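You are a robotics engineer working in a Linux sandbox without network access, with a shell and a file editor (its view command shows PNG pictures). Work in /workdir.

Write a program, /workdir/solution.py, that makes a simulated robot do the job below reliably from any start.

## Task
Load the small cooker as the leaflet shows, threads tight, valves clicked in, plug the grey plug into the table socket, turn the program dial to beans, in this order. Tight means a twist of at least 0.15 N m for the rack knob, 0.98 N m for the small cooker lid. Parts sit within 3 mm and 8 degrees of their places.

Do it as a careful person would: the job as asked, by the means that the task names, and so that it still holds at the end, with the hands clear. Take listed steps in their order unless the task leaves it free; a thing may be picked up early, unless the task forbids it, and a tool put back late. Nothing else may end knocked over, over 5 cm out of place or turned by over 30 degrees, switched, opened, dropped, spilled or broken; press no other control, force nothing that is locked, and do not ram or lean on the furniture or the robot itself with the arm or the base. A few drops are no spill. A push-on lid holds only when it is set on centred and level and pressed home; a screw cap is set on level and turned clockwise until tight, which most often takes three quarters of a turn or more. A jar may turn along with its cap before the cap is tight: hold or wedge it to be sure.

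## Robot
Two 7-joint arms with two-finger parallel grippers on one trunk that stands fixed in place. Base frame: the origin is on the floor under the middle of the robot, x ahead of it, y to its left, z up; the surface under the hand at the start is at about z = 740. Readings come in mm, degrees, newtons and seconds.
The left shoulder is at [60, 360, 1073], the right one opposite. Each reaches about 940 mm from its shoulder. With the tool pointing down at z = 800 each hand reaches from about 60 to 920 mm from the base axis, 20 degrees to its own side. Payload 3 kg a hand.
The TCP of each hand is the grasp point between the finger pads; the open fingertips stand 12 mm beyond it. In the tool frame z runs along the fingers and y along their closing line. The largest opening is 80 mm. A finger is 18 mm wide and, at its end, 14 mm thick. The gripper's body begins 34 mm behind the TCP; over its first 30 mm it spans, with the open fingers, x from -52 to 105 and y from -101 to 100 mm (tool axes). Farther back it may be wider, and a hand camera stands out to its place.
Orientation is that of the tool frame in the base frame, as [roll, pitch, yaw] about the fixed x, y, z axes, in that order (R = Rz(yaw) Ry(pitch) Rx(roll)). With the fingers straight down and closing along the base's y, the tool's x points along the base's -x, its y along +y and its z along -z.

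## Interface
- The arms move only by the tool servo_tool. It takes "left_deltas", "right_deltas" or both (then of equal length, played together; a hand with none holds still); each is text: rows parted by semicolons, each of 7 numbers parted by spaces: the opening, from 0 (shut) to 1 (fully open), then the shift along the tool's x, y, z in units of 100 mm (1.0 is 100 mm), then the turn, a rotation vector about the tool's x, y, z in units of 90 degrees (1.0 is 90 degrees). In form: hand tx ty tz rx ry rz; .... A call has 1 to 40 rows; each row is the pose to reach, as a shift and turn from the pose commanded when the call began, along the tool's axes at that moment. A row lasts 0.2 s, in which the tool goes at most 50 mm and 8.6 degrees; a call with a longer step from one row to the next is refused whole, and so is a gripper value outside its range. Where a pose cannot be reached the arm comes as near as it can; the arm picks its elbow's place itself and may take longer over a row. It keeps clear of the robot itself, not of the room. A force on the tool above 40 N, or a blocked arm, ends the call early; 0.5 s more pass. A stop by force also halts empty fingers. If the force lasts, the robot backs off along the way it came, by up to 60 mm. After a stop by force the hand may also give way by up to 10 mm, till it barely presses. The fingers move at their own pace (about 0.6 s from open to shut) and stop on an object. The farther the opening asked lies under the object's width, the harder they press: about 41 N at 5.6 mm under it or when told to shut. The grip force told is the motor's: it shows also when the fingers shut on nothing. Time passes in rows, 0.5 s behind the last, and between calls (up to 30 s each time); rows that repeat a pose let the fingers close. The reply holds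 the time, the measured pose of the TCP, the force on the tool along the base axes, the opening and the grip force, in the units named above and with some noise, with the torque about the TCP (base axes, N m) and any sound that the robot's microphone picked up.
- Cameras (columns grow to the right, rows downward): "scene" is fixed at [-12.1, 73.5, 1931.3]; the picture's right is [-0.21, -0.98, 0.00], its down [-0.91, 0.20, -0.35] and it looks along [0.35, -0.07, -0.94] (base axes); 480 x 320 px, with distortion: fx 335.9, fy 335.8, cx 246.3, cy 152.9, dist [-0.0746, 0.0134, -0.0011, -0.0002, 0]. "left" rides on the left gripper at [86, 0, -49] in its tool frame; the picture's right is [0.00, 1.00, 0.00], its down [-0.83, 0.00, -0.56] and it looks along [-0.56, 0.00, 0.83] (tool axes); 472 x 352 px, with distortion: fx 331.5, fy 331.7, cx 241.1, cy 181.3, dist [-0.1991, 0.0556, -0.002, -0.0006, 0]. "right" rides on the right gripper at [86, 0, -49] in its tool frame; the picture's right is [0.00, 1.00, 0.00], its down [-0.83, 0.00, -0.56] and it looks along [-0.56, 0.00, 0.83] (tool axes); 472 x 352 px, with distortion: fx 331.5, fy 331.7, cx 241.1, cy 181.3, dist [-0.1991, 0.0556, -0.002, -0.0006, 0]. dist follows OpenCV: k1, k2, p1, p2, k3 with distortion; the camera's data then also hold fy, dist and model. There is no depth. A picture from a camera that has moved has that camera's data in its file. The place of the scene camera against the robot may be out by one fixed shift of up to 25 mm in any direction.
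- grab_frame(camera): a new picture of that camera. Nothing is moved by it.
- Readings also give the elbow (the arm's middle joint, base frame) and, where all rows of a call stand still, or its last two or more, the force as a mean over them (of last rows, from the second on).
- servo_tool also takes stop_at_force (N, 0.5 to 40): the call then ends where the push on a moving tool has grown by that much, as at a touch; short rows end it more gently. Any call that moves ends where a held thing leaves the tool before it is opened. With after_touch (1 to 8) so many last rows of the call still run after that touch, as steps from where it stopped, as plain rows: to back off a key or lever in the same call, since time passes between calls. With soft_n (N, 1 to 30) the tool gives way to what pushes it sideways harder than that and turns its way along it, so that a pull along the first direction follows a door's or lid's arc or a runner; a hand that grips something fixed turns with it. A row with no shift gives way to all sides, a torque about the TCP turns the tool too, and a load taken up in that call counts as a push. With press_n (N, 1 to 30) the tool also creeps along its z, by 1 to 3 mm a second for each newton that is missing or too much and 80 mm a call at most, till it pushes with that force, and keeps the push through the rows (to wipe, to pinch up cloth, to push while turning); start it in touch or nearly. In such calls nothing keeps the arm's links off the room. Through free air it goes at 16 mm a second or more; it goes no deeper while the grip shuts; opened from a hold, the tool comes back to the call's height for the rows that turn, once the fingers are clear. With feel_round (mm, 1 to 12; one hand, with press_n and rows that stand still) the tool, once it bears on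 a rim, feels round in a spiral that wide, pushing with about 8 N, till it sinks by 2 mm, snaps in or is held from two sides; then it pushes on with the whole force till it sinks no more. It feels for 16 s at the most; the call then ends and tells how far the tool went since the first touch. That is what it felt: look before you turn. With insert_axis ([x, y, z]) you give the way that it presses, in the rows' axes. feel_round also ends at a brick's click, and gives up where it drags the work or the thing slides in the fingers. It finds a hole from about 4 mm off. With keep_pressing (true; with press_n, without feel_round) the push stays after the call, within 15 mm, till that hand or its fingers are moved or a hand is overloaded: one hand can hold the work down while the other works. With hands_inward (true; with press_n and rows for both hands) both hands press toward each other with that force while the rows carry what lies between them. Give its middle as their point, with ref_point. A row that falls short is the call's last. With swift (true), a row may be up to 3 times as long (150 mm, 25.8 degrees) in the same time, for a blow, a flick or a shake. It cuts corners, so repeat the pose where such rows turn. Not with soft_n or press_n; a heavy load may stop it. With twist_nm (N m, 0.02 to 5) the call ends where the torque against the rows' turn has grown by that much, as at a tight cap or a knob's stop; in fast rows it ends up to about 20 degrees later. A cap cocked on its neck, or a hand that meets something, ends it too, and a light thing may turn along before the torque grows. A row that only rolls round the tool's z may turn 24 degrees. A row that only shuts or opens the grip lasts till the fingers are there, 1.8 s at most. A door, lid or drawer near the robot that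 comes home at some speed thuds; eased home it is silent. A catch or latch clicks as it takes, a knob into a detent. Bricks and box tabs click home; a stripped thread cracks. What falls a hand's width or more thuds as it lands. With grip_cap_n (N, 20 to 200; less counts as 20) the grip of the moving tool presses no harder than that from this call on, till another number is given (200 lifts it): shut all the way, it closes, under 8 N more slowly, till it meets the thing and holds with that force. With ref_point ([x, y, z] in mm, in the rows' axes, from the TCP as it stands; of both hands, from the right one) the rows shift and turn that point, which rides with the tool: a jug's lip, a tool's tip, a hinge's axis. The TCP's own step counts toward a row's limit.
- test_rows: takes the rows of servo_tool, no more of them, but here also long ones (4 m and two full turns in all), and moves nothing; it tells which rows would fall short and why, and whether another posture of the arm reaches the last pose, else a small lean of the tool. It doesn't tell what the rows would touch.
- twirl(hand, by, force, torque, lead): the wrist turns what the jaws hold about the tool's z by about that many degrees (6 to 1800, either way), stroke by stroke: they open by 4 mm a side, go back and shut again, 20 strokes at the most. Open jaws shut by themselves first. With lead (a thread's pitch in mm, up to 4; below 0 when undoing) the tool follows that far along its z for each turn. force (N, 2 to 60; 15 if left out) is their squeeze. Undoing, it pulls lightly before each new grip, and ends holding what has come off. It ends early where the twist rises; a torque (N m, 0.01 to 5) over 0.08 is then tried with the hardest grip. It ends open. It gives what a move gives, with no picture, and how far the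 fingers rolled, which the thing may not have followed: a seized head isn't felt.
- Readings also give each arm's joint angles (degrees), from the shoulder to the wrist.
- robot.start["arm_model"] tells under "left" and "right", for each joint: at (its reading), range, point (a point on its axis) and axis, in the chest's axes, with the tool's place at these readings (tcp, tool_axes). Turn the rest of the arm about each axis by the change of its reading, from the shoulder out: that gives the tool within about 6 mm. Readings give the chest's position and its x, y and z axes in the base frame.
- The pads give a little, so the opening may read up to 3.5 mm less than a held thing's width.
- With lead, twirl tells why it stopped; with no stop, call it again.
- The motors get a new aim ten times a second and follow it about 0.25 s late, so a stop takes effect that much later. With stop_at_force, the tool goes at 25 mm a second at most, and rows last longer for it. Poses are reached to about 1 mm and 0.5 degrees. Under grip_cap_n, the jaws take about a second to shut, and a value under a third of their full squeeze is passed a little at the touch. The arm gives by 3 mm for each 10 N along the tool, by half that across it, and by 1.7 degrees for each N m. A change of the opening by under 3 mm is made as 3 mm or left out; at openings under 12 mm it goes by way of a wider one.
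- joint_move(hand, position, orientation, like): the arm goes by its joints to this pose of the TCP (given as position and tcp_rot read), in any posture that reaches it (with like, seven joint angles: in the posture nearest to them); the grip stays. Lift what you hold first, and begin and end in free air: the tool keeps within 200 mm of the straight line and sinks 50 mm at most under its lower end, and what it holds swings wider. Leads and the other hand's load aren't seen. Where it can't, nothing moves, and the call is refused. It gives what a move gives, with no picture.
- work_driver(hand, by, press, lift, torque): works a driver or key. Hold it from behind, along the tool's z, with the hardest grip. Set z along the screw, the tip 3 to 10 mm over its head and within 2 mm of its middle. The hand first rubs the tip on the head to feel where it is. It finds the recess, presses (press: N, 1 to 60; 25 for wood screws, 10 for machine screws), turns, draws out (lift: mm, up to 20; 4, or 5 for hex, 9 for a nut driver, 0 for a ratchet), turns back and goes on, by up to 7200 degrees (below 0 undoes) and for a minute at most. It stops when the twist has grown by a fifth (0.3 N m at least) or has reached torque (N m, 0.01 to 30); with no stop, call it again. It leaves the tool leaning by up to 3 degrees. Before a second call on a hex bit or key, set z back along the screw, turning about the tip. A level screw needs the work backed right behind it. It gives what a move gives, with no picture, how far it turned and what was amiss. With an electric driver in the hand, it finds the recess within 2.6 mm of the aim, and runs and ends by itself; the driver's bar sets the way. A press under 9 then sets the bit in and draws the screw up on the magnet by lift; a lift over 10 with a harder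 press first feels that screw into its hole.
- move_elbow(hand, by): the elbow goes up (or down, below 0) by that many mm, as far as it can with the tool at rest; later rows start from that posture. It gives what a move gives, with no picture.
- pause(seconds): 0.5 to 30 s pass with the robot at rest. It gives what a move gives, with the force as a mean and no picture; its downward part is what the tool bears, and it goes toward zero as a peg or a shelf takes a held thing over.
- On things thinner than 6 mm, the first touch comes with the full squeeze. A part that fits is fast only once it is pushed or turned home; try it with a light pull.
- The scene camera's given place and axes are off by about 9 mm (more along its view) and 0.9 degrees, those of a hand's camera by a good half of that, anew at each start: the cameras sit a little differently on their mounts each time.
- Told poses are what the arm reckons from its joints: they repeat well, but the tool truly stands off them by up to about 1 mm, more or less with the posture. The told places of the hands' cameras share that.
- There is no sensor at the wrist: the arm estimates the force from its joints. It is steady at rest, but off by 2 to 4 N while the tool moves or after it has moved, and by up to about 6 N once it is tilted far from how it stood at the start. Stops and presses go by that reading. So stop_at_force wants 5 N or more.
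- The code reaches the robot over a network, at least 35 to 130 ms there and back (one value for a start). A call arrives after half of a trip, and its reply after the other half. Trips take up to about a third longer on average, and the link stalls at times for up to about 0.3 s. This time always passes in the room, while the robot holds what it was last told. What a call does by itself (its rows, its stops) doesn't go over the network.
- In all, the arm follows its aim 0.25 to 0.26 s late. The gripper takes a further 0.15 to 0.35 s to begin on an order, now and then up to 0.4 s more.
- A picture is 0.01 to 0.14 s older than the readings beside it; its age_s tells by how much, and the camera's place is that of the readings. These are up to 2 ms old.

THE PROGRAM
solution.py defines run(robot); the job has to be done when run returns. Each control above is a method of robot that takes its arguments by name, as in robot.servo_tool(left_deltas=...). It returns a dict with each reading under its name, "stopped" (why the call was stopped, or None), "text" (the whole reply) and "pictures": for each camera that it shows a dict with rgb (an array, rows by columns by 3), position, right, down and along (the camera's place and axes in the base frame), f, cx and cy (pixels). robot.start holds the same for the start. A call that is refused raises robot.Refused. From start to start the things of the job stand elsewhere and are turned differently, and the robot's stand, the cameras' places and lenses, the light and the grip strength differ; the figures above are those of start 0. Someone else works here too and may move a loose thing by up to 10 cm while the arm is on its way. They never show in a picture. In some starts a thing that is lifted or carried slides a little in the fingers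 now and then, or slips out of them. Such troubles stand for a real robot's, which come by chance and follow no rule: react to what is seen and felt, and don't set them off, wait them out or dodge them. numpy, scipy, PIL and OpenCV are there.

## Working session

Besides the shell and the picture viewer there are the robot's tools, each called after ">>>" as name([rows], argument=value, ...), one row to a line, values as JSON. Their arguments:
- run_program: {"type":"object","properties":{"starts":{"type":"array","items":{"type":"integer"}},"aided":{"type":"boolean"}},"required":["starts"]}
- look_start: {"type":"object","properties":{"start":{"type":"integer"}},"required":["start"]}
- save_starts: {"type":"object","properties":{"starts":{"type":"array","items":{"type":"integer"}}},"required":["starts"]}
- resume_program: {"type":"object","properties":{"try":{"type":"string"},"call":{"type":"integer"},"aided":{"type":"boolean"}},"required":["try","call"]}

Start 0 reads:
time_s: 0.0
left_position: [548.1, 327.6, 1045.4]
left_tcp_rot: [-180.0, 0.0, -179.9]
left_contact_force: [0.0, 0.0, 0.0]
left_moment: [0.0, 0.0, 0.0]
left_finger_gap: 80.0
left_gripper_force: 0.0
left_joint angles: [-0.5, -8.3, 4.2, 132.1, 0.7, 56.2, 3.3]
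left_elbow: [95.9, 353.8, 1398.0]
right_position: [652.8, -198.2, 1149.4]
right_tcp_rot: [180.0, 0.0, 180.0]
right_contact_force: [0.0, 0.0, 0.0]
right_moment: [0.0, 0.0, 0.0]
right_finger_gap: 80.0
right_gripper_force: 0.1
right_joint angles: [10.9, 9.6, 4.8, 94.7, -0.8, 75.7, 15.8]
right_elbow: [189.8, -328.0, 1370.9]
chest position: [-0.0, 0.1, 1073.2]
chest axes: [[1.0, 0.0004, 0.0], [-0.0004, 1.0, 0.0], [0.0, 0.0, 1.0]]
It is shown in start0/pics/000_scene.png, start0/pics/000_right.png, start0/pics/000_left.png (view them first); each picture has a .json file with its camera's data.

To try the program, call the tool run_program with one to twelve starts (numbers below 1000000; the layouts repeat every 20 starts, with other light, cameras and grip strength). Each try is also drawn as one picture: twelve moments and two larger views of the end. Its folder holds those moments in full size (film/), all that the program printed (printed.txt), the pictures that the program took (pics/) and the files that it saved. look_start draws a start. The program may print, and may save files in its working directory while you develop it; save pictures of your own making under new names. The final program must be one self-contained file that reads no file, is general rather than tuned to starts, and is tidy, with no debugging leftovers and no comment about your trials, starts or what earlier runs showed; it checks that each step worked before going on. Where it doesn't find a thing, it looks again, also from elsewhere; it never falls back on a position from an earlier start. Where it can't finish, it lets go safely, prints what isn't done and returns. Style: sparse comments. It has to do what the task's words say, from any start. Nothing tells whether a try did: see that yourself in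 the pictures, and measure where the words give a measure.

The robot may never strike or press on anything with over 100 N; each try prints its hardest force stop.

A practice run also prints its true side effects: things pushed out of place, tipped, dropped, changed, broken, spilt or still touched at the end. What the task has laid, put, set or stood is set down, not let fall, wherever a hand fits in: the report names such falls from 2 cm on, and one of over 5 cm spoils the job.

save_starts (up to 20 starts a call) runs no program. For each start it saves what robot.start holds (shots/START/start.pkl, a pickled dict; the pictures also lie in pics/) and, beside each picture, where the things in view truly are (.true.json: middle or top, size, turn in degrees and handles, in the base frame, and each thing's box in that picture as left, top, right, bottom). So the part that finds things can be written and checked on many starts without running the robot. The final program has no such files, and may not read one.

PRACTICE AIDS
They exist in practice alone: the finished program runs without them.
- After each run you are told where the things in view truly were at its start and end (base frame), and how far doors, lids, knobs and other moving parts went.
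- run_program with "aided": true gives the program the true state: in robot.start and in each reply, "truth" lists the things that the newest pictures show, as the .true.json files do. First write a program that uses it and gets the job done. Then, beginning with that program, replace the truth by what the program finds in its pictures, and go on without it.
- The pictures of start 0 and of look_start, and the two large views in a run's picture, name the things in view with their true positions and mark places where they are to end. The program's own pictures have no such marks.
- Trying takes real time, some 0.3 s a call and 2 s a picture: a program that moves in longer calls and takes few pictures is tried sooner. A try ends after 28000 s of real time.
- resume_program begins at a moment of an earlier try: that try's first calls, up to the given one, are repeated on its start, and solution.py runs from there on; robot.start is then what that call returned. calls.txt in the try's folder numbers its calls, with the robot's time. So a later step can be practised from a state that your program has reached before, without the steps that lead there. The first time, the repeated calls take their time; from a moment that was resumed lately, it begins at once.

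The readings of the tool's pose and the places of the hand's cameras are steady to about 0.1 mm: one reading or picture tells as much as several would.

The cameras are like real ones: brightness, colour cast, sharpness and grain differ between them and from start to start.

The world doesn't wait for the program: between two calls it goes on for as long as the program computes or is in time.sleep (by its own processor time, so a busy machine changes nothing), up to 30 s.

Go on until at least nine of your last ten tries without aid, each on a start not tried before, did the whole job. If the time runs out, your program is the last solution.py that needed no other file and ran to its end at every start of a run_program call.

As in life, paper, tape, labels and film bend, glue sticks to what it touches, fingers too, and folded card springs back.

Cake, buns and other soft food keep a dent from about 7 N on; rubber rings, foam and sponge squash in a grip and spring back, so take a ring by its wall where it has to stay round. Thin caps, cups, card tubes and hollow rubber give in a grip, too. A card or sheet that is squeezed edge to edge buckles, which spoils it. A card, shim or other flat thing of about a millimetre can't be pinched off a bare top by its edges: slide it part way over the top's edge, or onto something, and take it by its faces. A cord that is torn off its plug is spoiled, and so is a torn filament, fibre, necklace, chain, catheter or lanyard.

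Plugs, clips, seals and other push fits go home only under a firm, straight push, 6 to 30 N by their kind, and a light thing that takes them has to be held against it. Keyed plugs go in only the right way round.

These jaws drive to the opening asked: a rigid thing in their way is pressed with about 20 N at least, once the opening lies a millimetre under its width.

```bash
cd /workdir; ls -laR . | head -50; cat start0/pics/*.json; nproc; free -g; python3 -c "import cv2, scipy, numpy; print(cv2.__version__, scipy.__version__, numpy.__version__)"; pip list 2>/dev/null
```

```text
.:
total 16
drwxr-xr-x  4 agent agent 4096 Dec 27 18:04 .
drwxr-xr-x 22 root  root  4096 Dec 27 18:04 ..
drwxr-xr-x  2 agent agent 4096 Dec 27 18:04 pics
drwxr-xr-x  3 agent agent 4096 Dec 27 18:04 start0

./pics:
total 8
drwxr-xr-x 2 agent agent 4096 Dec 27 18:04 .
drwxr-xr-x 4 agent agent 4096 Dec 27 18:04 ..

./start0:
total 12
drwxr-xr-x 3 agent agent 4096 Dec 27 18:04 .
drwxr-xr-x 4 agent agent 4096 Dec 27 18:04 ..
drwxr-xr-x 2 agent agent 4096 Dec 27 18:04 pics

./start0/pics:
total 680
drwxr-xr-x 2 agent agent   4096 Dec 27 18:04 .
drwxr-xr-x 3 agent agent   4096 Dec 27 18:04 ..
-rw-r--r-- 1 agent agent    271 Jan  1  1970 000_left.json
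-rw-r--r-- 1 agent agent 227713 Jan  1  1970 000_left.png
-rw-r--r-- 1 agent agent    274 Jan  1  1970 000_right.json
-rw-r--r-- 1 agent agent 192154 Jan  1  1970 000_right.png
-rw-r--r-- 1 agent agent    274 Jan  1  1970 000_scene.json
-rw-r--r-- 1 agent agent 253288 Jan  1  1970 000_scene.png
{"position": [462.0, 328.3, 1094.5], "right": [-0.0019, 1.0, -0.0004], "down": [0.827, 0.0018, 0.5623], "along": [0.5623, 0.0007, -0.827], "f": 331.5, "cx": 241.1, "cy": 181.3, "fy": 331.7, "dist": [-0.1991, 0.0556, -0.002, -0.0006, 0], "model": "radial", "age_s": 0.029}{"position": [566.7, -197.5, 1198.0], "right": [-0.0011, 1.0, -0.0002], "down": [0.8266, 0.0011, 0.5627], "along": [0.5627, 0.0004, -0.8266], "f": 331.5, "cx": 241.1, "cy": 181.3, "fy": 331.7, "dist": [-0.1991, 0.0556, -0.002, -0.0006, 0], "model": "radial", "age_s": 0.045}{"position": [-12.1, 73.5, 1931.3], "right": [-0.2086, -0.978, 0.0], "down": [-0.9146, 0.195, -0.3541], "along": [0.3464, -0.0739, -0.9352], "f": 335.9, "cx": 246.3, "cy": 152.9, "fy": 335.8, "dist": [-0.0746, 0.0134, -0.0011, -0.0002, 0], "model": "radial", "age_s": 0.038}2
               total        used        free      shared  buff/cache   available
Mem:               3           0           3           0           0           3
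Swap:              0           0           0
4.12.0 1.16.1 2.3.5
```

View /workdir/start0/pics/000_scene.png

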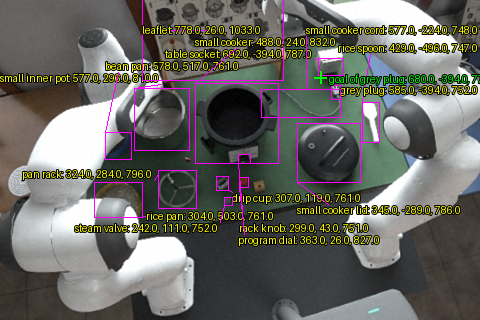

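View /workdir/start0/pics/000_left.png

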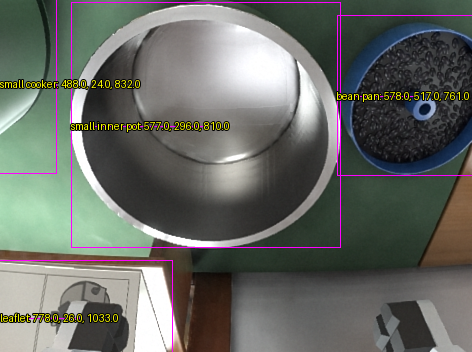

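View /workdir/start0/pics/000_right.png

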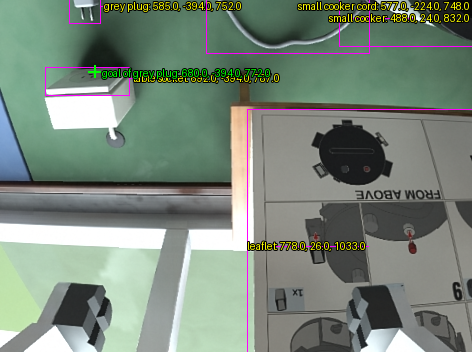

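>>> save_starts(starts=[0,1,2,3,4,5,6,7,8,9,10,11,12,13,14,15,16,17,18,19])

```text
shots/0: start.pkl, pics/000_scene.true.json, pics/000_right.true.json, pics/000_left.true.json
shots/1: start.pkl, pics/000_scene.true.json, pics/000_right.true.json, pics/000_left.true.json
shots/2: start.pkl, pics/000_scene.true.json, pics/000_right.true.json, pics/000_left.true.json
shots/3: start.pkl, pics/000_scene.true.json, pics/000_right.true.json, pics/000_left.true.json
shots/4: start.pkl, pics/000_scene.true.json, pics/000_right.true.json, pics/000_left.true.json
shots/5: start.pkl, pics/000_scene.true.json, pics/000_right.true.json, pics/000_left.true.json
shots/6: start.pkl, pics/000_scene.true.json, pics/000_right.true.json, pics/000_left.true.json
shots/7: start.pkl, pics/000_scene.true.json, pics/000_right.true.json, pics/000_left.true.json
shots/8: start.pkl, pics/000_scene.true.json, pics/000_right.true.json, pics/000_left.true.json
shots/9: start.pkl, pics/000_scene.true.json, pics/000_right.true.json, pics/000_left.true.json
shots/10: start.pkl, pics/000_scene.true.json, pics/000_right.true.json, pics/000_left.true.json
shots/11: start.pkl, pics/000_scene.true.json, pics/000_right.true.json, pics/000_left.true.json
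shots/12: start.pkl, pics/000_scene.true.json, pics/000_right.true.json, pics/000_left.true.json
shots/13: start.pkl, pics/000_scene.true.json, pics/000_right.true.json, pics/000_left.true.json
shots/14: start.pkl, pics/000_scene.true.json, pics/000_right.true.json, pics/000_left.true.json
shots/15: start.pkl, pics/000_scene.true.json, pics/000_right.true.json, pics/000_left.true.json
shots/16: start.pkl, pics/000_scene.true.json, pics/000_right.true.json, pics/000_left.true.json
shots/17: start.pkl, pics/000_scene.true.json, pics/000_right.true.json, pics/000_left.true.json
shots/18: start.pkl, pics/000_scene.true.json, pics/000_right.true.json, pics/000_left.true.json
shots/19: start.pkl, pics/000_scene.true.json, pics/000_right.true.json, pics/000_left.true.json
```

>>> look_start(start=1)

```text
time_s: 0.0
left_position: [619.8, 260.6, 1111.9]
left_tcp_rot: [-180.0, 0.0, -179.9]
left_contact_force: [0.0, 0.0, 0.0]
left_moment: [0.0, 0.0, 0.0]
left_finger_gap: 80.0
left_gripper_force: 0.0
left_joint angles: [6.3, 2.0, 3.9, 109.9, -0.1, 68.1, 10.3]
left_elbow: [152.0, 344.0, 1386.0]
right_position: [490.1, -221.1, 1078.4]
right_tcp_rot: [-180.0, -0.1, 179.9]
right_contact_force: [0.0, 0.0, 0.0]
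right_moment: [0.0, 0.0, 0.0]
right_finger_gap: 80.0
right_gripper_force: 0.0
right_joint angles: [8.4, -16.9, 8.9, 135.7, 3.0, 61.1, 15.6]
right_elbow: [44.0, -348.9, 1398.9]
chest position: [-0.2, 0.1, 1073.0]
chest axes: [[1.0, 0.0004, 0.0], [-0.0004, 1.0, 0.0], [0.0, 0.0, 1.0]]
pictures: runs/002_start1/pics/000_scene.png, runs/002_start1/pics/000_right.png, runs/002_start1/pics/000_left.png
```

```bash
cd /workdir; ls -R shots/0 runs; python3 -c "
import json
for c in ['scene','left','right']:
    d=json.load(open(f'shots/0/pics/000_{c}.true.json'))
    print(c, type(d))
    for t in (d if isinstance(d,list) else d.items()): print('  ',t)
import pickle
s=pickle.load(open('shots/0/start.pkl','rb'))
for k,v in s.items():
    if k!='pictures': print(k, v)
    else:
        for c in v: print(c, {a:(b if a!='rgb' else b.shape) for a,b in v[c].items()})
"
```

```text
runs:
002_start1

runs/002_start1:
pics

runs/002_start1/pics:
000_left.json
000_left.png
000_right.json
000_right.png
000_scene.json
000_scene.png

shots/0:
pics
start.pkl

shots/0/pics:
000_left.json
000_left.png
000_left.true.json
000_right.json
000_right.png
000_right.true.json
000_scene.json
000_scene.png
000_scene.true.json
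scene <class 'dict'>
   ('time_s', 0.0)
   ('things', [{'name': 'small inner pot', 'centre': [577.0, 296.0, 810.0], 'size': [200.0, 200.0, 140.0], 'yaw': -80.0, 'tilt': 0, 'foot_top_z': [740.0, 880.0], 'box': [134, 88, 189, 150]}, {'name': 'pan rack', 'centre': [324.0, 284.0, 796.0], 'size': [140.0, 140.0, 112.0], 'yaw': -93.0, 'tilt': 0, 'foot_top_z': [740.0, 852.0], 'box': [158, 170, 196, 208]}, {'name': 'bean pan', 'centre': [578.0, 517.0, 761.0], 'size': [164.0, 164.0, 42.0], 'yaw': -3.0, 'tilt': 0, 'foot_top_z': [740.0, 782.0], 'box': [105, 132, 131, 159]}, {'name': 'rice pan', 'centre': [304.0, 503.0, 761.0], 'size': [164.0, 164.0, 42.0], 'yaw': -37.0, 'tilt': 0, 'foot_top_z': [740.0, 782.0], 'box': [94, 182, 142, 217]}, {'name': 'drip cup', 'centre': [307.0, 119.0, 761.0], 'size': [40.0, 24.0, 42.0], 'yaw': -65.0, 'tilt': 0, 'foot_top_z': [740.0, 782.0], 'box': [216, 176, 228, 190]}, {'name': 'rice spoon', 'centre': [429.0, -496.0, 747.0], 'size': [50.0, 14.0, 170.0], 'yaw': -98.0, 'tilt': 90, 'foot_top_z': [740.0, 754.0], 'box': [362, 102, 379, 142]}, {'name': 'rack knob', 'centre': [299.0, 43.0, 751.0], 'size': [30.0, 30.0, 22.0], 'yaw': -166.0, 'tilt': 0, 'foot_top_z': [740.0, 762.0], 'box': [239, 177, 248, 187]}, {'name': 'small cooker lid', 'centre': [345.0, -289.0, 786.0], 'size': [230.0, 230.0, 92.0], 'yaw': -54.0, 'tilt': 0, 'foot_top_z': [740.0, 832.0], 'handles': [[335.0, -296.0, 821.0]], 'box': [297, 123, 360, 182]}, {'name': 'steam valve', 'centre': [242.0, 111.0, 752.0], 'size': [27.0, 27.0, 24.0], 'yaw': 151.0, 'tilt': 0, 'foot_top_z': [740.0, 764.0], 'box': [224, 197, 232, 205]}, {'name': 'grey plug', 'centre': [585.0, -394.0, 752.0], 'size': [27.0, 24.0, 60.0], 'yaw': -90.0, 'tilt': 90, 'foot_top_z': [740.0, 764.0], 'box': [331, 85, 340, 99]}, {'name':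 'table socket', 'centre': [692.0, -394.0, 787.0], 'size': [84.0, 84.0, 23.0], 'yaw': -90.0, 'tilt': 90, 'foot_top_z': [745.0, 829.0], 'box': [318, 58, 343, 75]}, {'name': 'program dial', 'centre': [363.0, 26.0, 827.0], 'handles': [[357.0, 26.0, 827.0]], 'moves': 'turns', 'axis': [1.0, 0.0, 0.0], 'pivot': [370.0, 26.0, 827.0], 'now': 0.0, 'shut_open': [0.0, 210.0], 'box': [238, 154, 250, 163]}, {'name': 'leaflet', 'centre': [778.0, 26.0, 1033.0], 'size': [420.0, 193.0, 265.0], 'yaw': -90.0, 'tilt': 0, 'foot_top_z': [900.0, 1165.0], 'box': [142, -22, 283, 80]}, {'name': 'small cooker', 'centre': [488.0, 24.0, 832.0], 'size': [281.0, 234.0, 185.0], 'yaw': -90.0, 'tilt': 0, 'foot_top_z': [740.0, 925.0], 'box': [195, 83, 278, 163]}, {'name': 'small cooker cord', 'centre': [577.0, -224.0, 748.0], 'corners': [[498.0, -359.0, 744.0], [554.0, -394.0, 752.0], [641.0, -89.0, 753.0], [590.0, -44.0, 770.0]], 'top_z': 771.0, 'box': [261, 89, 340, 117]}])
left <class 'dict'>
   ('time_s', 0.0)
   ('things', [{'name': 'small inner pot', 'centre': [577.0, 296.0, 810.0], 'size': [200.0, 200.0, 140.0], 'yaw': -80.0, 'tilt': 0, 'foot_top_z': [740.0, 880.0], 'box': [71, 2, 340, 247]}, {'name': 'pan rack', 'centre': [324.0, 284.0, 796.0], 'size': [140.0, 140.0, 112.0], 'yaw': -93.0, 'tilt': 0, 'foot_top_z': [740.0, 852.0]}, {'name': 'bean pan', 'centre': [578.0, 517.0, 761.0], 'size': [164.0, 164.0, 42.0], 'yaw': -3.0, 'tilt': 0, 'foot_top_z': [740.0, 782.0], 'box': [337, 15, 495, 175]}, {'name': 'rice pan', 'centre': [304.0, 503.0, 761.0], 'size': [164.0, 164.0, 42.0], 'yaw': -37.0, 'tilt': 0, 'foot_top_z': [740.0, 782.0]}, {'name': 'drip cup', 'centre': [307.0, 119.0, 761.0], 'size': [40.0, 24.0, 42.0], 'yaw': -65.0, 'tilt': 0, 'foot_top_z': [740.0, 782.0]}, {'name': 'rice spoon', 'centre':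 [429.0, -496.0, 747.0], 'size': [50.0, 14.0, 170.0], 'yaw': -98.0, 'tilt': 90, 'foot_top_z': [740.0, 754.0]}, {'name': 'rack knob', 'centre': [299.0, 43.0, 751.0], 'size': [30.0, 30.0, 22.0], 'yaw': -166.0, 'tilt': 0, 'foot_top_z': [740.0, 762.0]}, {'name': 'small cooker lid', 'centre': [345.0, -289.0, 786.0], 'size': [230.0, 230.0, 92.0], 'yaw': -54.0, 'tilt': 0, 'foot_top_z': [740.0, 832.0], 'handles': [[335.0, -296.0, 821.0]]}, {'name': 'steam valve', 'centre': [242.0, 111.0, 752.0], 'size': [27.0, 27.0, 24.0], 'yaw': 151.0, 'tilt': 0, 'foot_top_z': [740.0, 764.0]}, {'name': 'grey plug', 'centre': [585.0, -394.0, 752.0], 'size': [27.0, 24.0, 60.0], 'yaw': -90.0, 'tilt': 90, 'foot_top_z': [740.0, 764.0]}, {'name': 'table socket', 'centre': [692.0, -394.0, 787.0], 'size': [84.0, 84.0, 23.0], 'yaw': -90.0, 'tilt': 90, 'foot_top_z': [745.0, 829.0]}, {'name': 'program dial', 'centre': [363.0, 26.0, 827.0], 'handles': [[357.0, 26.0, 827.0]], 'moves': 'turns', 'axis': [1.0, 0.0, 0.0], 'pivot': [370.0, 26.0, 827.0], 'now': 0.0, 'shut_open': [0.0, 210.0]}, {'name': 'leaflet', 'centre': [778.0, 26.0, 1033.0], 'size': [420.0, 193.0, 265.0], 'yaw': -90.0, 'tilt': 0, 'foot_top_z': [900.0, 1165.0], 'box': [-11, 260, 172, 378]}, {'name': 'small cooker', 'centre': [488.0, 24.0, 832.0], 'size': [281.0, 234.0, 185.0], 'yaw': -90.0, 'tilt': 0, 'foot_top_z': [740.0, 925.0], 'box': [-14, -7, 56, 173]}, {'name': 'small cooker cord', 'centre': [577.0, -224.0, 748.0], 'corners': [[498.0, -359.0, 744.0], [554.0, -394.0, 752.0], [641.0, -89.0, 753.0], [590.0, -44.0, 770.0]], 'top_z': 771.0}])
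right <class 'dict'>
   ('time_s', 0.0)
   ('things', [{'name': 'small inner pot', 'centre': [577.0, 296.0, 810.0], 'size': [200.0, 200.0, 140.0], 'yaw': -80.0, 'tilt': 0, 'foot_top_z': [740.0, 880.0]}, {'name': 'pan rack', 'centre': [324.0, 284.0, 796.0], 'size': [140.0, 140.0, 112.0], 'yaw': -93.0, 'tilt': 0, 'foot_top_z': [740.0, 852.0]}, {'name': 'bean pan', 'centre': [578.0, 517.0, 761.0], 'size': [164.0, 164.0, 42.0], 'yaw': -3.0, 'tilt': 0, 'foot_top_z': [740.0, 782.0]}, {'name': 'rice pan', 'centre': [304.0, 503.0, 761.0], 'size': [164.0, 164.0, 42.0], 'yaw': -37.0, 'tilt': 0, 'foot_top_z': [740.0, 782.0]}, {'name': 'drip cup', 'centre': [307.0, 119.0, 761.0], 'size': [40.0, 24.0, 42.0], 'yaw': -65.0, 'tilt': 0, 'foot_top_z': [740.0, 782.0]}, {'name': 'rice spoon', 'centre': [429.0, -496.0, 747.0], 'size': [50.0, 14.0, 170.0], 'yaw': -98.0, 'tilt': 90, 'foot_top_z': [740.0, 754.0]}, {'name': 'rack knob', 'centre': [299.0, 43.0, 751.0], 'size': [30.0, 30.0, 22.0], 'yaw': -166.0, 'tilt': 0, 'foot_top_z': [740.0, 762.0]}, {'name': 'small cooker lid', 'centre': [345.0, -289.0, 786.0], 'size': [230.0, 230.0, 92.0], 'yaw': -54.0, 'tilt': 0, 'foot_top_z': [740.0, 832.0], 'handles': [[335.0, -296.0, 821.0]]}, {'name': 'steam valve', 'centre': [242.0, 111.0, 752.0], 'size': [27.0, 27.0, 24.0], 'yaw': 151.0, 'tilt': 0, 'foot_top_z': [740.0, 764.0]}, {'name': 'grey plug', 'centre': [585.0, -394.0, 752.0], 'size': [27.0, 24.0, 60.0], 'yaw': -90.0, 'tilt': 90, 'foot_top_z': [740.0, 764.0], 'box': [69, -12, 100, 23]}, {'name': 'table socket', 'centre': [692.0, -394.0, 787.0], 'size': [84.0, 84.0, 23.0], 'yaw': -90.0, 'tilt': 90, 'foot_top_z': [745.0, 829.0], 'box': [45, 67, 129, 95]}, {'name': 'program dial', 'centre': [363.0, 26.0, 827.0], 'handles': [[357.0, 26.0, 827.0]], 'moves':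 'turns', 'axis': [1.0, 0.0, 0.0], 'pivot': [370.0, 26.0, 827.0], 'now': 0.0, 'shut_open': [0.0, 210.0]}, {'name': 'leaflet', 'centre': [778.0, 26.0, 1033.0], 'size': [420.0, 193.0, 265.0], 'yaw': -90.0, 'tilt': 0, 'foot_top_z': [900.0, 1165.0], 'box': [247, 109, 493, 379]}, {'name': 'small cooker', 'centre': [488.0, 24.0, 832.0], 'size': [281.0, 234.0, 185.0], 'yaw': -90.0, 'tilt': 0, 'foot_top_z': [740.0, 925.0], 'box': [339, -15, 489, 46]}, {'name': 'small cooker cord', 'centre': [577.0, -224.0, 748.0], 'corners': [[498.0, -359.0, 744.0], [554.0, -394.0, 752.0], [641.0, -89.0, 753.0], [590.0, -44.0, 770.0]], 'top_z': 771.0, 'box': [206, -18, 369, 53]}])
stopped None
text time_s: 0.0
left_position: [548.1, 327.6, 1045.4]
left_tcp_rot: [-180.0, 0.0, -179.9]
left_contact_force: [0.0, 0.0, 0.0]
left_moment: [0.0, 0.0, 0.0]
left_finger_gap: 80.0
left_gripper_force: 0.0
left_joint angles: [-0.5, -8.3, 4.2, 132.1, 0.7, 56.2, 3.3]
left_elbow: [95.9, 353.8, 1398.0]
right_position: [652.8, -198.2, 1149.4]
right_tcp_rot: [180.0, 0.0, 180.0]
right_contact_force: [0.0, 0.0, 0.0]
right_moment: [0.0, 0.0, 0.0]
right_finger_gap: 80.0
right_gripper_force: 0.1
right_joint angles: [10.9, 9.6, 4.8, 94.7, -0.8, 75.7, 15.8]
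right_elbow: [189.8, -328.0, 1370.9]
chest position: [-0.0, 0.1, 1073.2]
chest axes: [[1.0, 0.0004, 0.0], [-0.0004, 1.0, 0.0], [0.0, 0.0, 1.0]]
time_s 0.0
left_position [548.1, 327.6, 1045.4]
left_tcp_rot [-180.0, 0.0, -179.9]
left_contact_force [0.0, 0.0, 0.0]
left_moment [0.0, 0.0, 0.0]
left_finger_gap 80.0
left_gripper_force 0.0
left_joint angles [-0.5, -8.3, 4.2, 132.1, 0.7, 56.2, 3.3]
left_elbow [95.9, 353.8, 1398.0]
right_position [652.8, -198.2, 1149.4]
right_tcp_rot [180.0, 0.0, 180.0]
right_contact_force [0.0, 0.0, 0.0]
right_moment [0.0, 0.0, 0.0]
right_finger_gap 80.0
right_gripper_force 0.1
right_joint angles [10.9, 9.6, 4.8, 94.7, -0.8, 75.7, 15.8]
right_elbow [189.8, -328.0, 1370.9]
chest position [-0.0, 0.1, 1073.2]
chest axes [[1.0, 0.0004, 0.0], [-0.0004, 1.0, 0.0], [0.0, 0.0, 1.0]]
scene {'position': array([ -12.1,   73.5, 1931.3]), 'right': array([-0.2086, -0.978 ,  0.    ]), 'down': array([-0.9146,  0.195 , -0.3541]), 'along': array([ 0.3464, -0.0739, -0.9352]), 'f': 335.9, 'cx': 246.3, 'cy': 152.9, 'fy': 335.8, 'dist': array([-0.0746,  0.0134, -0.0011, -0.0002,  0.    ]), 'model': 'radial', 'age_s': 0.038, 'rgb': (320, 480, 3)}
right {'position': array([ 566.7, -197.5, 1198. ]), 'right': array([-1.1e-03,  1.0e+00, -2.0e-04]), 'down': array([0.8266, 0.0011, 0.5627]), 'along': array([ 5.627e-01,  4.000e-04, -8.266e-01]), 'f': 331.5, 'cx': 241.1, 'cy': 181.3, 'fy': 331.7, 'dist': array([-0.1991,  0.0556, -0.002 , -0.0006,  0.    ]), 'model': 'radial', 'age_s': 0.045, 'rgb': (352, 472, 3)}
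left {'position': array([ 462. ,  328.3, 1094.5]), 'right': array([-1.9e-03,  1.0e+00, -4.0e-04]), 'down': array([0.827 , 0.0018, 0.5623]), 'along': array([ 5.623e-01,  7.000e-04, -8.270e-01]), 'f': 331.5, 'cx': 241.1, 'cy': 181.3, 'fy': 331.7, 'dist': array([-0.1991,  0.0556, -0.002 , -0.0006,  0.    ]), 'model': 'radial', 'age_s': 0.029, 'rgb': (352, 472, 3)}
arm_model {'left': {'at': [-0.47, -8.26, 4.2, 132.06, 0.73, 56.2, 3.33], 'range': [[-164.0, 164.0], [-99.0, 99.0], [-164.0, 164.0], [6.0, 174.0], [-164.0, 164.0], [-33.0, 179.0], [-209.0, 119.0]], 'point': [[60.0, 360.0, 0.0], [60.0, 360.0, 0.0], [14.6, 359.6, 312.7], [96.1, 354.3, 324.5], [460.4, 332.3, 179.4], [460.4, 332.3, 179.4], [548.2, 327.3, 72.3]], 'axis': [[0.0, 0.0, -1.0], [-0.0082, 1.0, 0.0], [0.1437, 0.0012, -0.9896], [0.0643, 0.9979, 0.0105], [-0.8294, 0.0476, 0.5566], [0.0572, 0.9984, -0.0001], [0.0003, 0.0001, 1.0]], 'slides': [False, False, False, False, False, False, False], 'tcp': [548.2, 327.3, -27.7], 'tool_axes': [[-1.0, -0.0009, 0.0003], [-0.0009, 1.0, -0.0001], [-0.0003, -0.0001, -1.0]]}, 'right': {'at': [10.86, 9.58, 4.8, 94.72, -0.84, 75.74, 15.78], 'range': [[-164.0, 164.0], [-99.0, 99.0], [-164.0, 164.0], [6.0, 174.0], [-164.0, 164.0], [-33.0, 179.0], [-209.0, 119.0]], 'point': [[60.0, -360.0, 0.0], [60.0, -360.0, 0.0], [111.6, -350.1, 311.6], [190.0, -328.0, 297.9], [567.9, -222.3, 283.2], [567.9, -222.3, 283.2], [652.6, -198.4, 176.2]], 'axis': [[0.0, 0.0, 1.0], [-0.1884, 0.9821, 0.0], [0.1634, 0.0314, 0.9861], [-0.2688, 0.9631, 0.0139], [0.9326, 0.2638, -0.2465], [-0.2723, 0.9622, -0.0003], [0.0, -0.0003, -1.0]], 'slides': [False, False, False, False, False, False, False], 'tcp': [652.6, -198.5, 76.2], 'tool_axes': [[-1.0, -0.0003, 0.0], [-0.0003, 1.0, -0.0003], [0.0, -0.0003, -1.0]]}}
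```

```bash
cd /workdir; python3 -c "
import json, pickle
import numpy as np
from PIL import Image
for s in range(20):
    d=json.load(open(f'shots/{s}/pics/000_scene.true.json'))
    st=pickle.load(open(f'shots/{s}/start.pkl','rb'))
    print('== start',s, st['left_position'], st['right_position'], st['chest position'], st['pictures']['scene']['position'])
    for t in d['things']:
        print('   ',t['name'],t['centre'],t.get('size'),t.get('yaw'),t.get('tilt'), t.get('axis',''), t.get('now',''))
" > truth_all.txt; head -70 truth_all.txt
python3 -c "
from PIL import Image
for k in range(4):
    W=Image.new('RGB',(480*3,320*2))
    for i in range(6):
        s=k*6+i
        if s<20: W.paste(Image.open(f'/workdir/shots/{s}/pics/000_scene.png'),(480*(i%3),320*(i//3)))
    W.save(f'/workdir/pics/scenes{k}.png')
"
```

```text
== start 0 [548.1, 327.6, 1045.4] [652.8, -198.2, 1149.4] [-0.0, 0.1, 1073.2] [ -12.1   73.5 1931.3]
    small inner pot [577.0, 296.0, 810.0] [200.0, 200.0, 140.0] -80.0 0  
    pan rack [324.0, 284.0, 796.0] [140.0, 140.0, 112.0] -93.0 0  
    bean pan [578.0, 517.0, 761.0] [164.0, 164.0, 42.0] -3.0 0  
    rice pan [304.0, 503.0, 761.0] [164.0, 164.0, 42.0] -37.0 0  
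    drip cup [307.0, 119.0, 761.0] [40.0, 24.0, 42.0] -65.0 0  
    rice spoon [429.0, -496.0, 747.0] [50.0, 14.0, 170.0] -98.0 90  
    rack knob [299.0, 43.0, 751.0] [30.0, 30.0, 22.0] -166.0 0  
    small cooker lid [345.0, -289.0, 786.0] [230.0, 230.0, 92.0] -54.0 0  
    steam valve [242.0, 111.0, 752.0] [27.0, 27.0, 24.0] 151.0 0  
    grey plug [585.0, -394.0, 752.0] [27.0, 24.0, 60.0] -90.0 90  
    table socket [692.0, -394.0, 787.0] [84.0, 84.0, 23.0] -90.0 90  
    program dial [363.0, 26.0, 827.0] None None None [1.0, 0.0, 0.0] 0.0
    leaflet [778.0, 26.0, 1033.0] [420.0, 193.0, 265.0] -90.0 0  
    small cooker [488.0, 24.0, 832.0] [281.0, 234.0, 185.0] -90.0 0  
    small cooker cord [577.0, -224.0, 748.0] None None None  
== start 1 [619.8, 260.6, 1111.9] [490.1, -221.1, 1078.4] [-0.2, 0.1, 1073.0] [ 261.2 -836.7 1576.9]
    small inner pot [620.0, 240.0, 810.0] [200.0, 200.0, 140.0] -93.0 0  
    pan rack [376.0, 206.0, 796.0] [140.0, 140.0, 112.0] -96.0 0  
    bean pan [642.0, 493.0, 761.0] [164.0, 164.0, 42.0] 139.0 0  
    rice pan [372.0, 478.0, 761.0] [164.0, 164.0, 42.0] 114.0 0  
    drip cup [351.0, 31.0, 761.0] [40.0, 24.0, 42.0] -80.0 0  
    rice spoon [470.0, -537.0, 747.0] [50.0, 14.0, 170.0] -58.0 90  
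    rack knob [278.0, 325.0, 751.0] [30.0, 30.0, 22.0] 29.0 0  
    small cooker lid [401.0, -304.0, 786.0] [230.0, 230.0, 92.0] -1.0 0  
    steam valve [383.0, -38.0, 752.0] [27.0, 27.0, 24.0] -153.0 0  
    grey plug [635.0, -444.0, 752.0] [27.0, 24.0, 60.0] -90.0 90  
    table socket [742.0, -444.0, 787.0] [84.0, 84.0, 23.0] -90.0 90  
    program dial [413.0, -24.0, 827.0] None None None [1.0, 0.0, 0.0] 0.0
    small cooker [538.0, -26.0, 832.0] [281.0, 234.0, 185.0] -90.0 0  
    small cooker cord [627.0, -274.0, 748.0] None None None  
    leaflet [828.0, -24.0, 1033.0] [420.0, 193.0, 265.0] -90.0 0  
    pin block [320.0, -59.0, 748.0] [36.0, 36.0, 16.0] -90.0 0  
== start 2 [617.6, 236.1, 1059.5] [592.5, -319.9, 1107.2] [-0.0, -0.1, 1073.0] [ 330.6 -116.  1976.3]
    small inner pot [680.0, 189.0, 810.0] [200.0, 200.0, 140.0] -93.0 0  
    pan rack [451.0, 198.0, 796.0] [140.0, 140.0, 112.0] -180.0 0  
    bean pan [759.0, 440.0, 761.0] [164.0, 164.0, 42.0] -57.0 0  
    rice pan [403.0, 422.0, 761.0] [164.0, 164.0, 42.0] -149.0 0  
    drip cup [421.0, 45.0, 761.0] [40.0, 24.0, 42.0] 62.0 0  
    rice spoon [562.0, -590.0, 747.0] [50.0, 14.0, 170.0] -96.0 90  
    rack knob [320.0, 111.0, 751.0] [30.0, 30.0, 22.0] 96.0 0  
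    small cooker lid [432.0, -405.0, 786.0] [230.0, 230.0, 92.0] -95.0 0  
    steam valve [325.0, -224.0, 752.0] [27.0, 27.0, 24.0] -107.0 0  
    grey plug [685.0, -494.0, 752.0] [27.0, 24.0, 60.0] -90.0 90  
    table socket [792.0, -494.0, 787.0] [84.0, 84.0, 23.0] -90.0 90  
    program dial [463.0, -74.0, 827.0] None None None [1.0, 0.0, 0.0] 0.0
    small cooker cord [677.0, -324.0, 748.0] None None None  
    small cooker [588.0, -76.0, 832.0] [281.0, 234.0, 185.0] -90.0 0  
    leaflet [878.0, -74.0, 1033.0] [420.0, 193.0, 265.0] -90.0 0  
== start 3 [406.0, 63.3, 1055.0] [541.7, -406.1, 1047.0] [-0.1, 0.1, 1073.0] [ 133.9   99.7 1958.4]
    small inner pot [569.0, 177.0, 810.0] [200.0, 200.0, 140.0] -92.0 0  
    pan rack [345.0, 138.0, 796.0] [140.0, 140.0, 112.0] 83.0 0  
    bean pan [644.0, 431.0, 761.0] [164.0, 164.0, 42.0] 59.0 0  
    rice pan [339.0, 321.0, 761.0] [164.0, 164.0, 42.0] 88.0 0  
    drip cup [332.0, -34.0, 761.0] [40.0, 24.0, 42.0] 170.0 0  
    rice spoon [325.0, -646.0, 747.0] [50.0, 14.0, 170.0] -96.0 90  
    rack knob [213.0, -151.0, 751.0] [30.0, 30.0, 22.0] 106.0 0  
    small cooker lid [345.0, -439.0, 786.0] [230.0, 230.0, 92.0] -54.0 0  
    steam valve [338.0, -178.0, 752.0] [27.0, 27.0, 24.0] -167.0 0  
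    grey plug [585.0, -544.0, 752.0] [27.0, 24.0, 60.0] -90.0 90  
    table socket [692.0, -544.0, 787.0] [84.0, 84.0, 23.0] -90.0 90  
    program dial [363.0, -124.0, 827.0] None None None [1.0, 0.0, 0.0] 0.0
    small cooker cord [577.0, -374.0, 748.0] None None None  
    small cooker [488.0, -126.0, 832.0] [281.0, 234.0, 185.0] -90.0 0  
    leaflet [778.0, -124.0, 1033.0] [420.0, 193.0, 265.0] -90.0 0  
    pin block [270.0, -159.0, 748.0] [36.0, 36.0, 16.0] -90.0 0  
== start 4 [554.1, 269.2, 1064.7] [535.3, -236.4, 1095.6] [-0.1, -0.1, 1073.1] [  70.  -338.1 2271.7]
    small inner pot [611.0, 245.0, 810.0] [200.0, 200.0, 140.0] -87.0 0  
    pan rack [331.0, 263.0, 796.0] [140.0, 140.0, 112.0] 49.0 0  
    bean pan [562.0, 472.0, 761.0] [164.0, 164.0, 42.0] -15.0 0  
```

View /workdir/pics/scenes0.png

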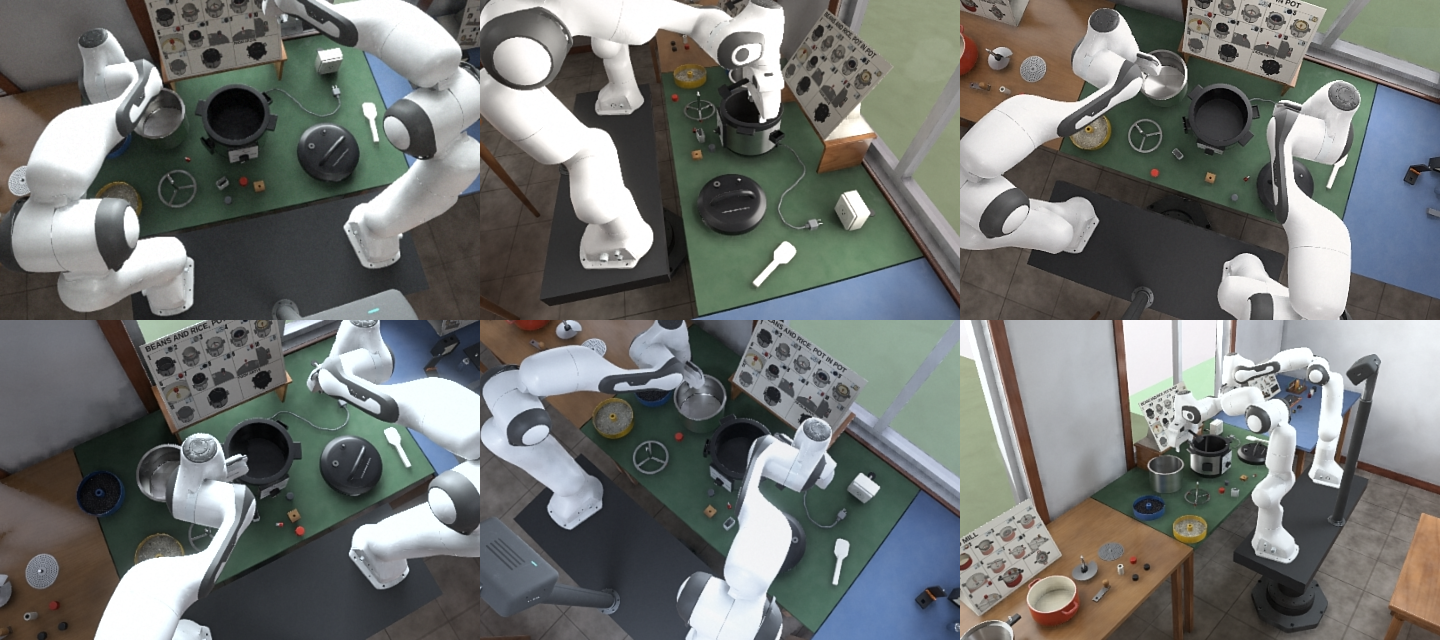

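```bash
cd /workdir; python3 -c "
import json, pickle
import numpy as np
allnames=set()
for s in range(20):
    T={}
    for c in ['scene','left','right']:
        d=json.load(open(f'shots/{s}/pics/000_{c}.true.json'))
        for t in d['things']: T[t['name']]=t
    allnames|=set(T)
    st=pickle.load(open(f'shots/{s}/start.pkl','rb'))
    c=np.array(T['small cooker']['centre'])
    def r(n):
        if n not in T: return '-'
        p=np.array(T[n]['centre'])-c
        return '%d,%d/%d'%(p[0],p[1],T[n].get('yaw',0))
    print(s,'C',c[:2],T['small cooker']['yaw'],'foot',T['small cooker']['foot_top_z'][0],' | '.join(k+' '+r(n) for k,n in [('pot','small inner pot'),('rack','pan rack'),('bean','bean pan'),('rice','rice pan'),('drip','drip cup'),('knob','rack knob'),('lid','small cooker lid'),('steam','steam valve'),('pinb','pin block'),('plug','grey plug'),('sock','table socket'),('spoon','rice spoon')]))
    for n in T:
        if n not in ['small inner pot','pan rack','bean pan','rice pan','drip cup','rack knob','small cooker lid','steam valve','pin block','grey plug','table socket','rice spoon','small cooker','program dial','leaflet','small cooker cord']: print('     ',T[n])
print(allnames)
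"
```

```text
0 C [488.  24.] -90.0 foot 740.0 pot 89,272/-80 | rack -164,260/-93 | bean 90,493/-3 | rice -184,479/-37 | drip -181,95/-65 | knob -189,19/-166 | lid -143,-313/-54 | steam -246,87/151 | pinb - | plug 97,-418/-90 | sock 204,-418/-90 | spoon -59,-520/-98
1 C [538. -26.] -90.0 foot 740.0 pot 82,266/-93 | rack -162,232/-96 | bean 104,519/139 | rice -166,504/114 | drip -187,57/-80 | knob -260,351/29 | lid -137,-278/-1 | steam -155,-12/-153 | pinb -218,-33/-90 | plug 97,-418/-90 | sock 204,-418/-90 | spoon -68,-511/-58
2 C [588. -76.] -90.0 foot 740.0 pot 92,265/-93 | rack -137,274/-180 | bean 171,516/-57 | rice -185,498/-149 | drip -167,121/62 | knob -268,187/96 | lid -156,-329/-95 | steam -263,-148/-107 | pinb - | plug 97,-418/-90 | sock 204,-418/-90 | spoon -26,-514/-96
3 C [ 488. -126.] -90.0 foot 740.0 pot 81,303/-92 | rack -143,264/83 | bean 156,557/59 | rice -149,447/88 | drip -156,92/170 | knob -275,-25/106 | lid -143,-313/-54 | steam -150,-52/-167 | pinb -218,-33/-90 | plug 97,-418/-90 | sock 204,-418/-90 | spoon -163,-520/-96
4 C [538. -26.] -90.0 foot 740.0 pot 73,271/-87 | rack -207,289/49 | bean 24,498/-15 | rice -185,519/98 | drip -209,-119/175 | knob -69,264/-168 | lid -148,-288/-176 | steam -161,13/-16 | pinb -218,-33/-90 | plug 97,-418/-90 | sock 204,-418/-90 | spoon -51,-515/-65
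5 C [638. -26.] -90.0 foot 740.0 pot 114,275/-88 | rack -101,277/-6 | bean 43,512/138 | rice -229,525/-52 | drip -256,136/23 | knob -179,150/70 | lid -146,-309/-79 | steam -164,70/-30 | pinb - | plug 97,-418/-90 | sock 204,-418/-90 | spoon -69,-500/-82
6 C [538. -26.] -90.0 foot 740.0 pot 65,272/-90 | rack -161,239/-4 | bean 44,483/175 | rice -166,486/-108 | drip -159,-141/123 | knob -178,49/33 | lid -147,-319/91 | steam -239,127/109 | pinb -218,-33/-90 | plug 97,-418/-90 | sock 204,-418/-90 | spoon -62,-532/-103
7 C [588. -26.] -90.0 foot 740.0 pot 110,278/-94 | rack -95,296/-81 | bean 37,526/-16 | rice -161,496/-90 | drip -160,11/1 | knob -226,140/-123 | lid -143,-313/-54 | steam -271,61/22 | pinb - | plug 97,-418/-90 | sock 204,-418/-90 | spoon -140,-522/-79
8 C [488. -26.] -90.0 foot 740.0 pot 74,288/-103 | rack -169,257/44 | bean 180,552/-170 | rice -206,521/46 | drip -177,-118/-166 | knob -160,-45/-46 | lid -143,-313/-54 | steam -244,48/-157 | pinb - | plug 97,-418/-90 | sock 203,-418/-90 | spoon -119,-533/-105
      {'name': 'float valve', 'centre': [222.0, -149.0, 747.0], 'size': [14.0, 14.0, 24.0], 'yaw': -37.0, 'tilt': 91, 'foot_top_z': [740.0, 754.0]}
9 C [488. -76.] -90.0 foot 740.0 pot 88,287/0 | rack -189,267/1 | bean 229,499/86 | rice -160,495/46 | drip -222,155/-57 | knob -164,147/-78 | lid -143,-313/-54 | steam -154,-11/53 | pinb - | plug 97,-418/-90 | sock 204,-418/-90 | spoon -152,-522/-91
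10 C [588. -76.] -90.0 foot 740.0 pot 113,308/-89 | rack - | bean 68,540/-124 | rice -169,463/-4 | drip -166,16/172 | knob -181,-128/127 | lid -141,-309/6 | steam -170,79/47 | pinb - | plug 97,-418/-90 | sock 204,-418/-90 | spoon -110,-528/-86
11 C [538. -26.] -90.0 foot 740.0 pot 107,271/-92 | rack -191,268/41 | bean 42,518/-15 | rice -164,483/86 | drip -174,-83/-176 | knob -167,15/-101 | lid -143,-313/-54 | steam -290,-2/6 | pinb - | plug 97,-418/-90 | sock 204,-418/-90 | spoon -71,-517/-104
      {'name': 'float valve', 'centre': [497.0, 228.0, 747.0], 'size': [14.0, 14.0, 24.0], 'yaw': 54.0, 'tilt': 91, 'foot_top_z': [740.0, 754.0]}
12 C [638.  24.] -90.0 foot 740.0 pot 102,270/-96 | rack -180,265/-76 | bean 19,492/-94 | rice -193,486/-85 | drip -165,-86/-105 | knob -194,21/20 | lid -143,-313/-54 | steam -62,225/-168 | pinb - | plug 97,-418/-90 | sock 204,-418/-90 | spoon -159,-507/-96
      {'name': 'float valve', 'centre': [422.0, 173.0, 747.0], 'size': [14.0, 14.0, 24.0], 'yaw': -132.0, 'tilt': 91, 'foot_top_z': [740.0, 754.0]}
13 C [538. -26.] -90.0 foot 740.0 pot 91,263/-90 | rack -158,250/102 | bean 62,480/-90 | rice -151,455/-106 | drip -216,-94/10 | knob -168,118/94 | lid -143,-313/-54 | steam -155,-4/176 | pinb - | plug 97,-418/-90 | sock 204,-418/-90 | spoon -64,-513/-84
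14 C [488. -76.] -90.0 foot 740.0 pot 84,262/-93 | rack - | bean 0,502/101 | rice -208,507/-170 | drip -117,-178/0 | knob -171,58/146 | lid -123,-334/-90 | steam - | pinb -218,-33/-90 | plug 97,-418/-90 | sock 204,-418/-90 | spoon -91,-505/-87
15 C [538. -26.] -90.0 foot 740.0 pot 98,273/-93 | rack -153,251/-88 | bean 77,520/-50 | rice -161,450/-87 | drip -232,69/-169 | knob -280,402/-5 | lid -143,-313/-54 | steam -275,291/87 | pinb -218,-33/-90 | plug 97,-418/-90 | sock 204,-418/-90 | spoon -198,-510/-87
16 C [ 588. -126.] -90.0 foot 740.0 pot 97,341/-95 | rack -217,154/9 | bean 114,580/95 | rice -166,495/11 | drip -255,-114/108 | knob -161,327/-38 | lid -151,-300/-13 | steam -155,270/80 | pinb -218,-33/-90 | plug 97,-418/-90 | sock 204,-418/-90 | spoon -106,-531/-87
17 C [538.  24.] -90.0 foot 740.0 pot 87,278/-102 | rack -204,252/-86 | bean 43,517/165 | rice -199,476/116 | drip -236,-106/30 | knob -279,99/149 | lid -143,-313/-54 | steam -193,83/-54 | pinb - | plug 97,-418/-90 | sock 204,-418/-90 | spoon -100,-518/-77
18 C [538. -26.] -90.0 foot 740.0 pot 108,265/-85 | rack -140,327/103 | bean 112,502/-21 | rice -119,530/-168 | drip -108,196/113 | knob -201,-106/153 | lid -143,-313/-54 | steam -275,197/176 | pinb -218,-33/-90 | plug 97,-418/-90 | sock 204,-418/-90 | spoon -23,-527/-108
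19 C [588.  24.] -90.0 foot 740.0 pot 44,264/-93 | rack -181,263/-153 | bean 110,547/35 | rice -191,477/-93 | drip -266,55/-177 | knob -274,-77/157 | lid -143,-313/-54 | steam -184,40/169 | pinb - | plug 97,-418/-90 | sock 204,-418/-90 | spoon -73,-508/-91
      {'name': 'float valve', 'centre': [430.0, -26.0, 747.0], 'size': [14.0, 14.0, 24.0], 'yaw': 31.0, 'tilt': 91, 'foot_top_z': [740.0, 754.0]}
{'program dial', 'small inner pot', 'drip cup', 'grey plug', 'rice pan', 'rack knob', 'leaflet', 'steam valve', 'pin block', 'pan rack', 'small cooker', 'table socket', 'rice spoon', 'small cooker lid', 'small cooker cord', 'bean pan', 'float valve'}
```

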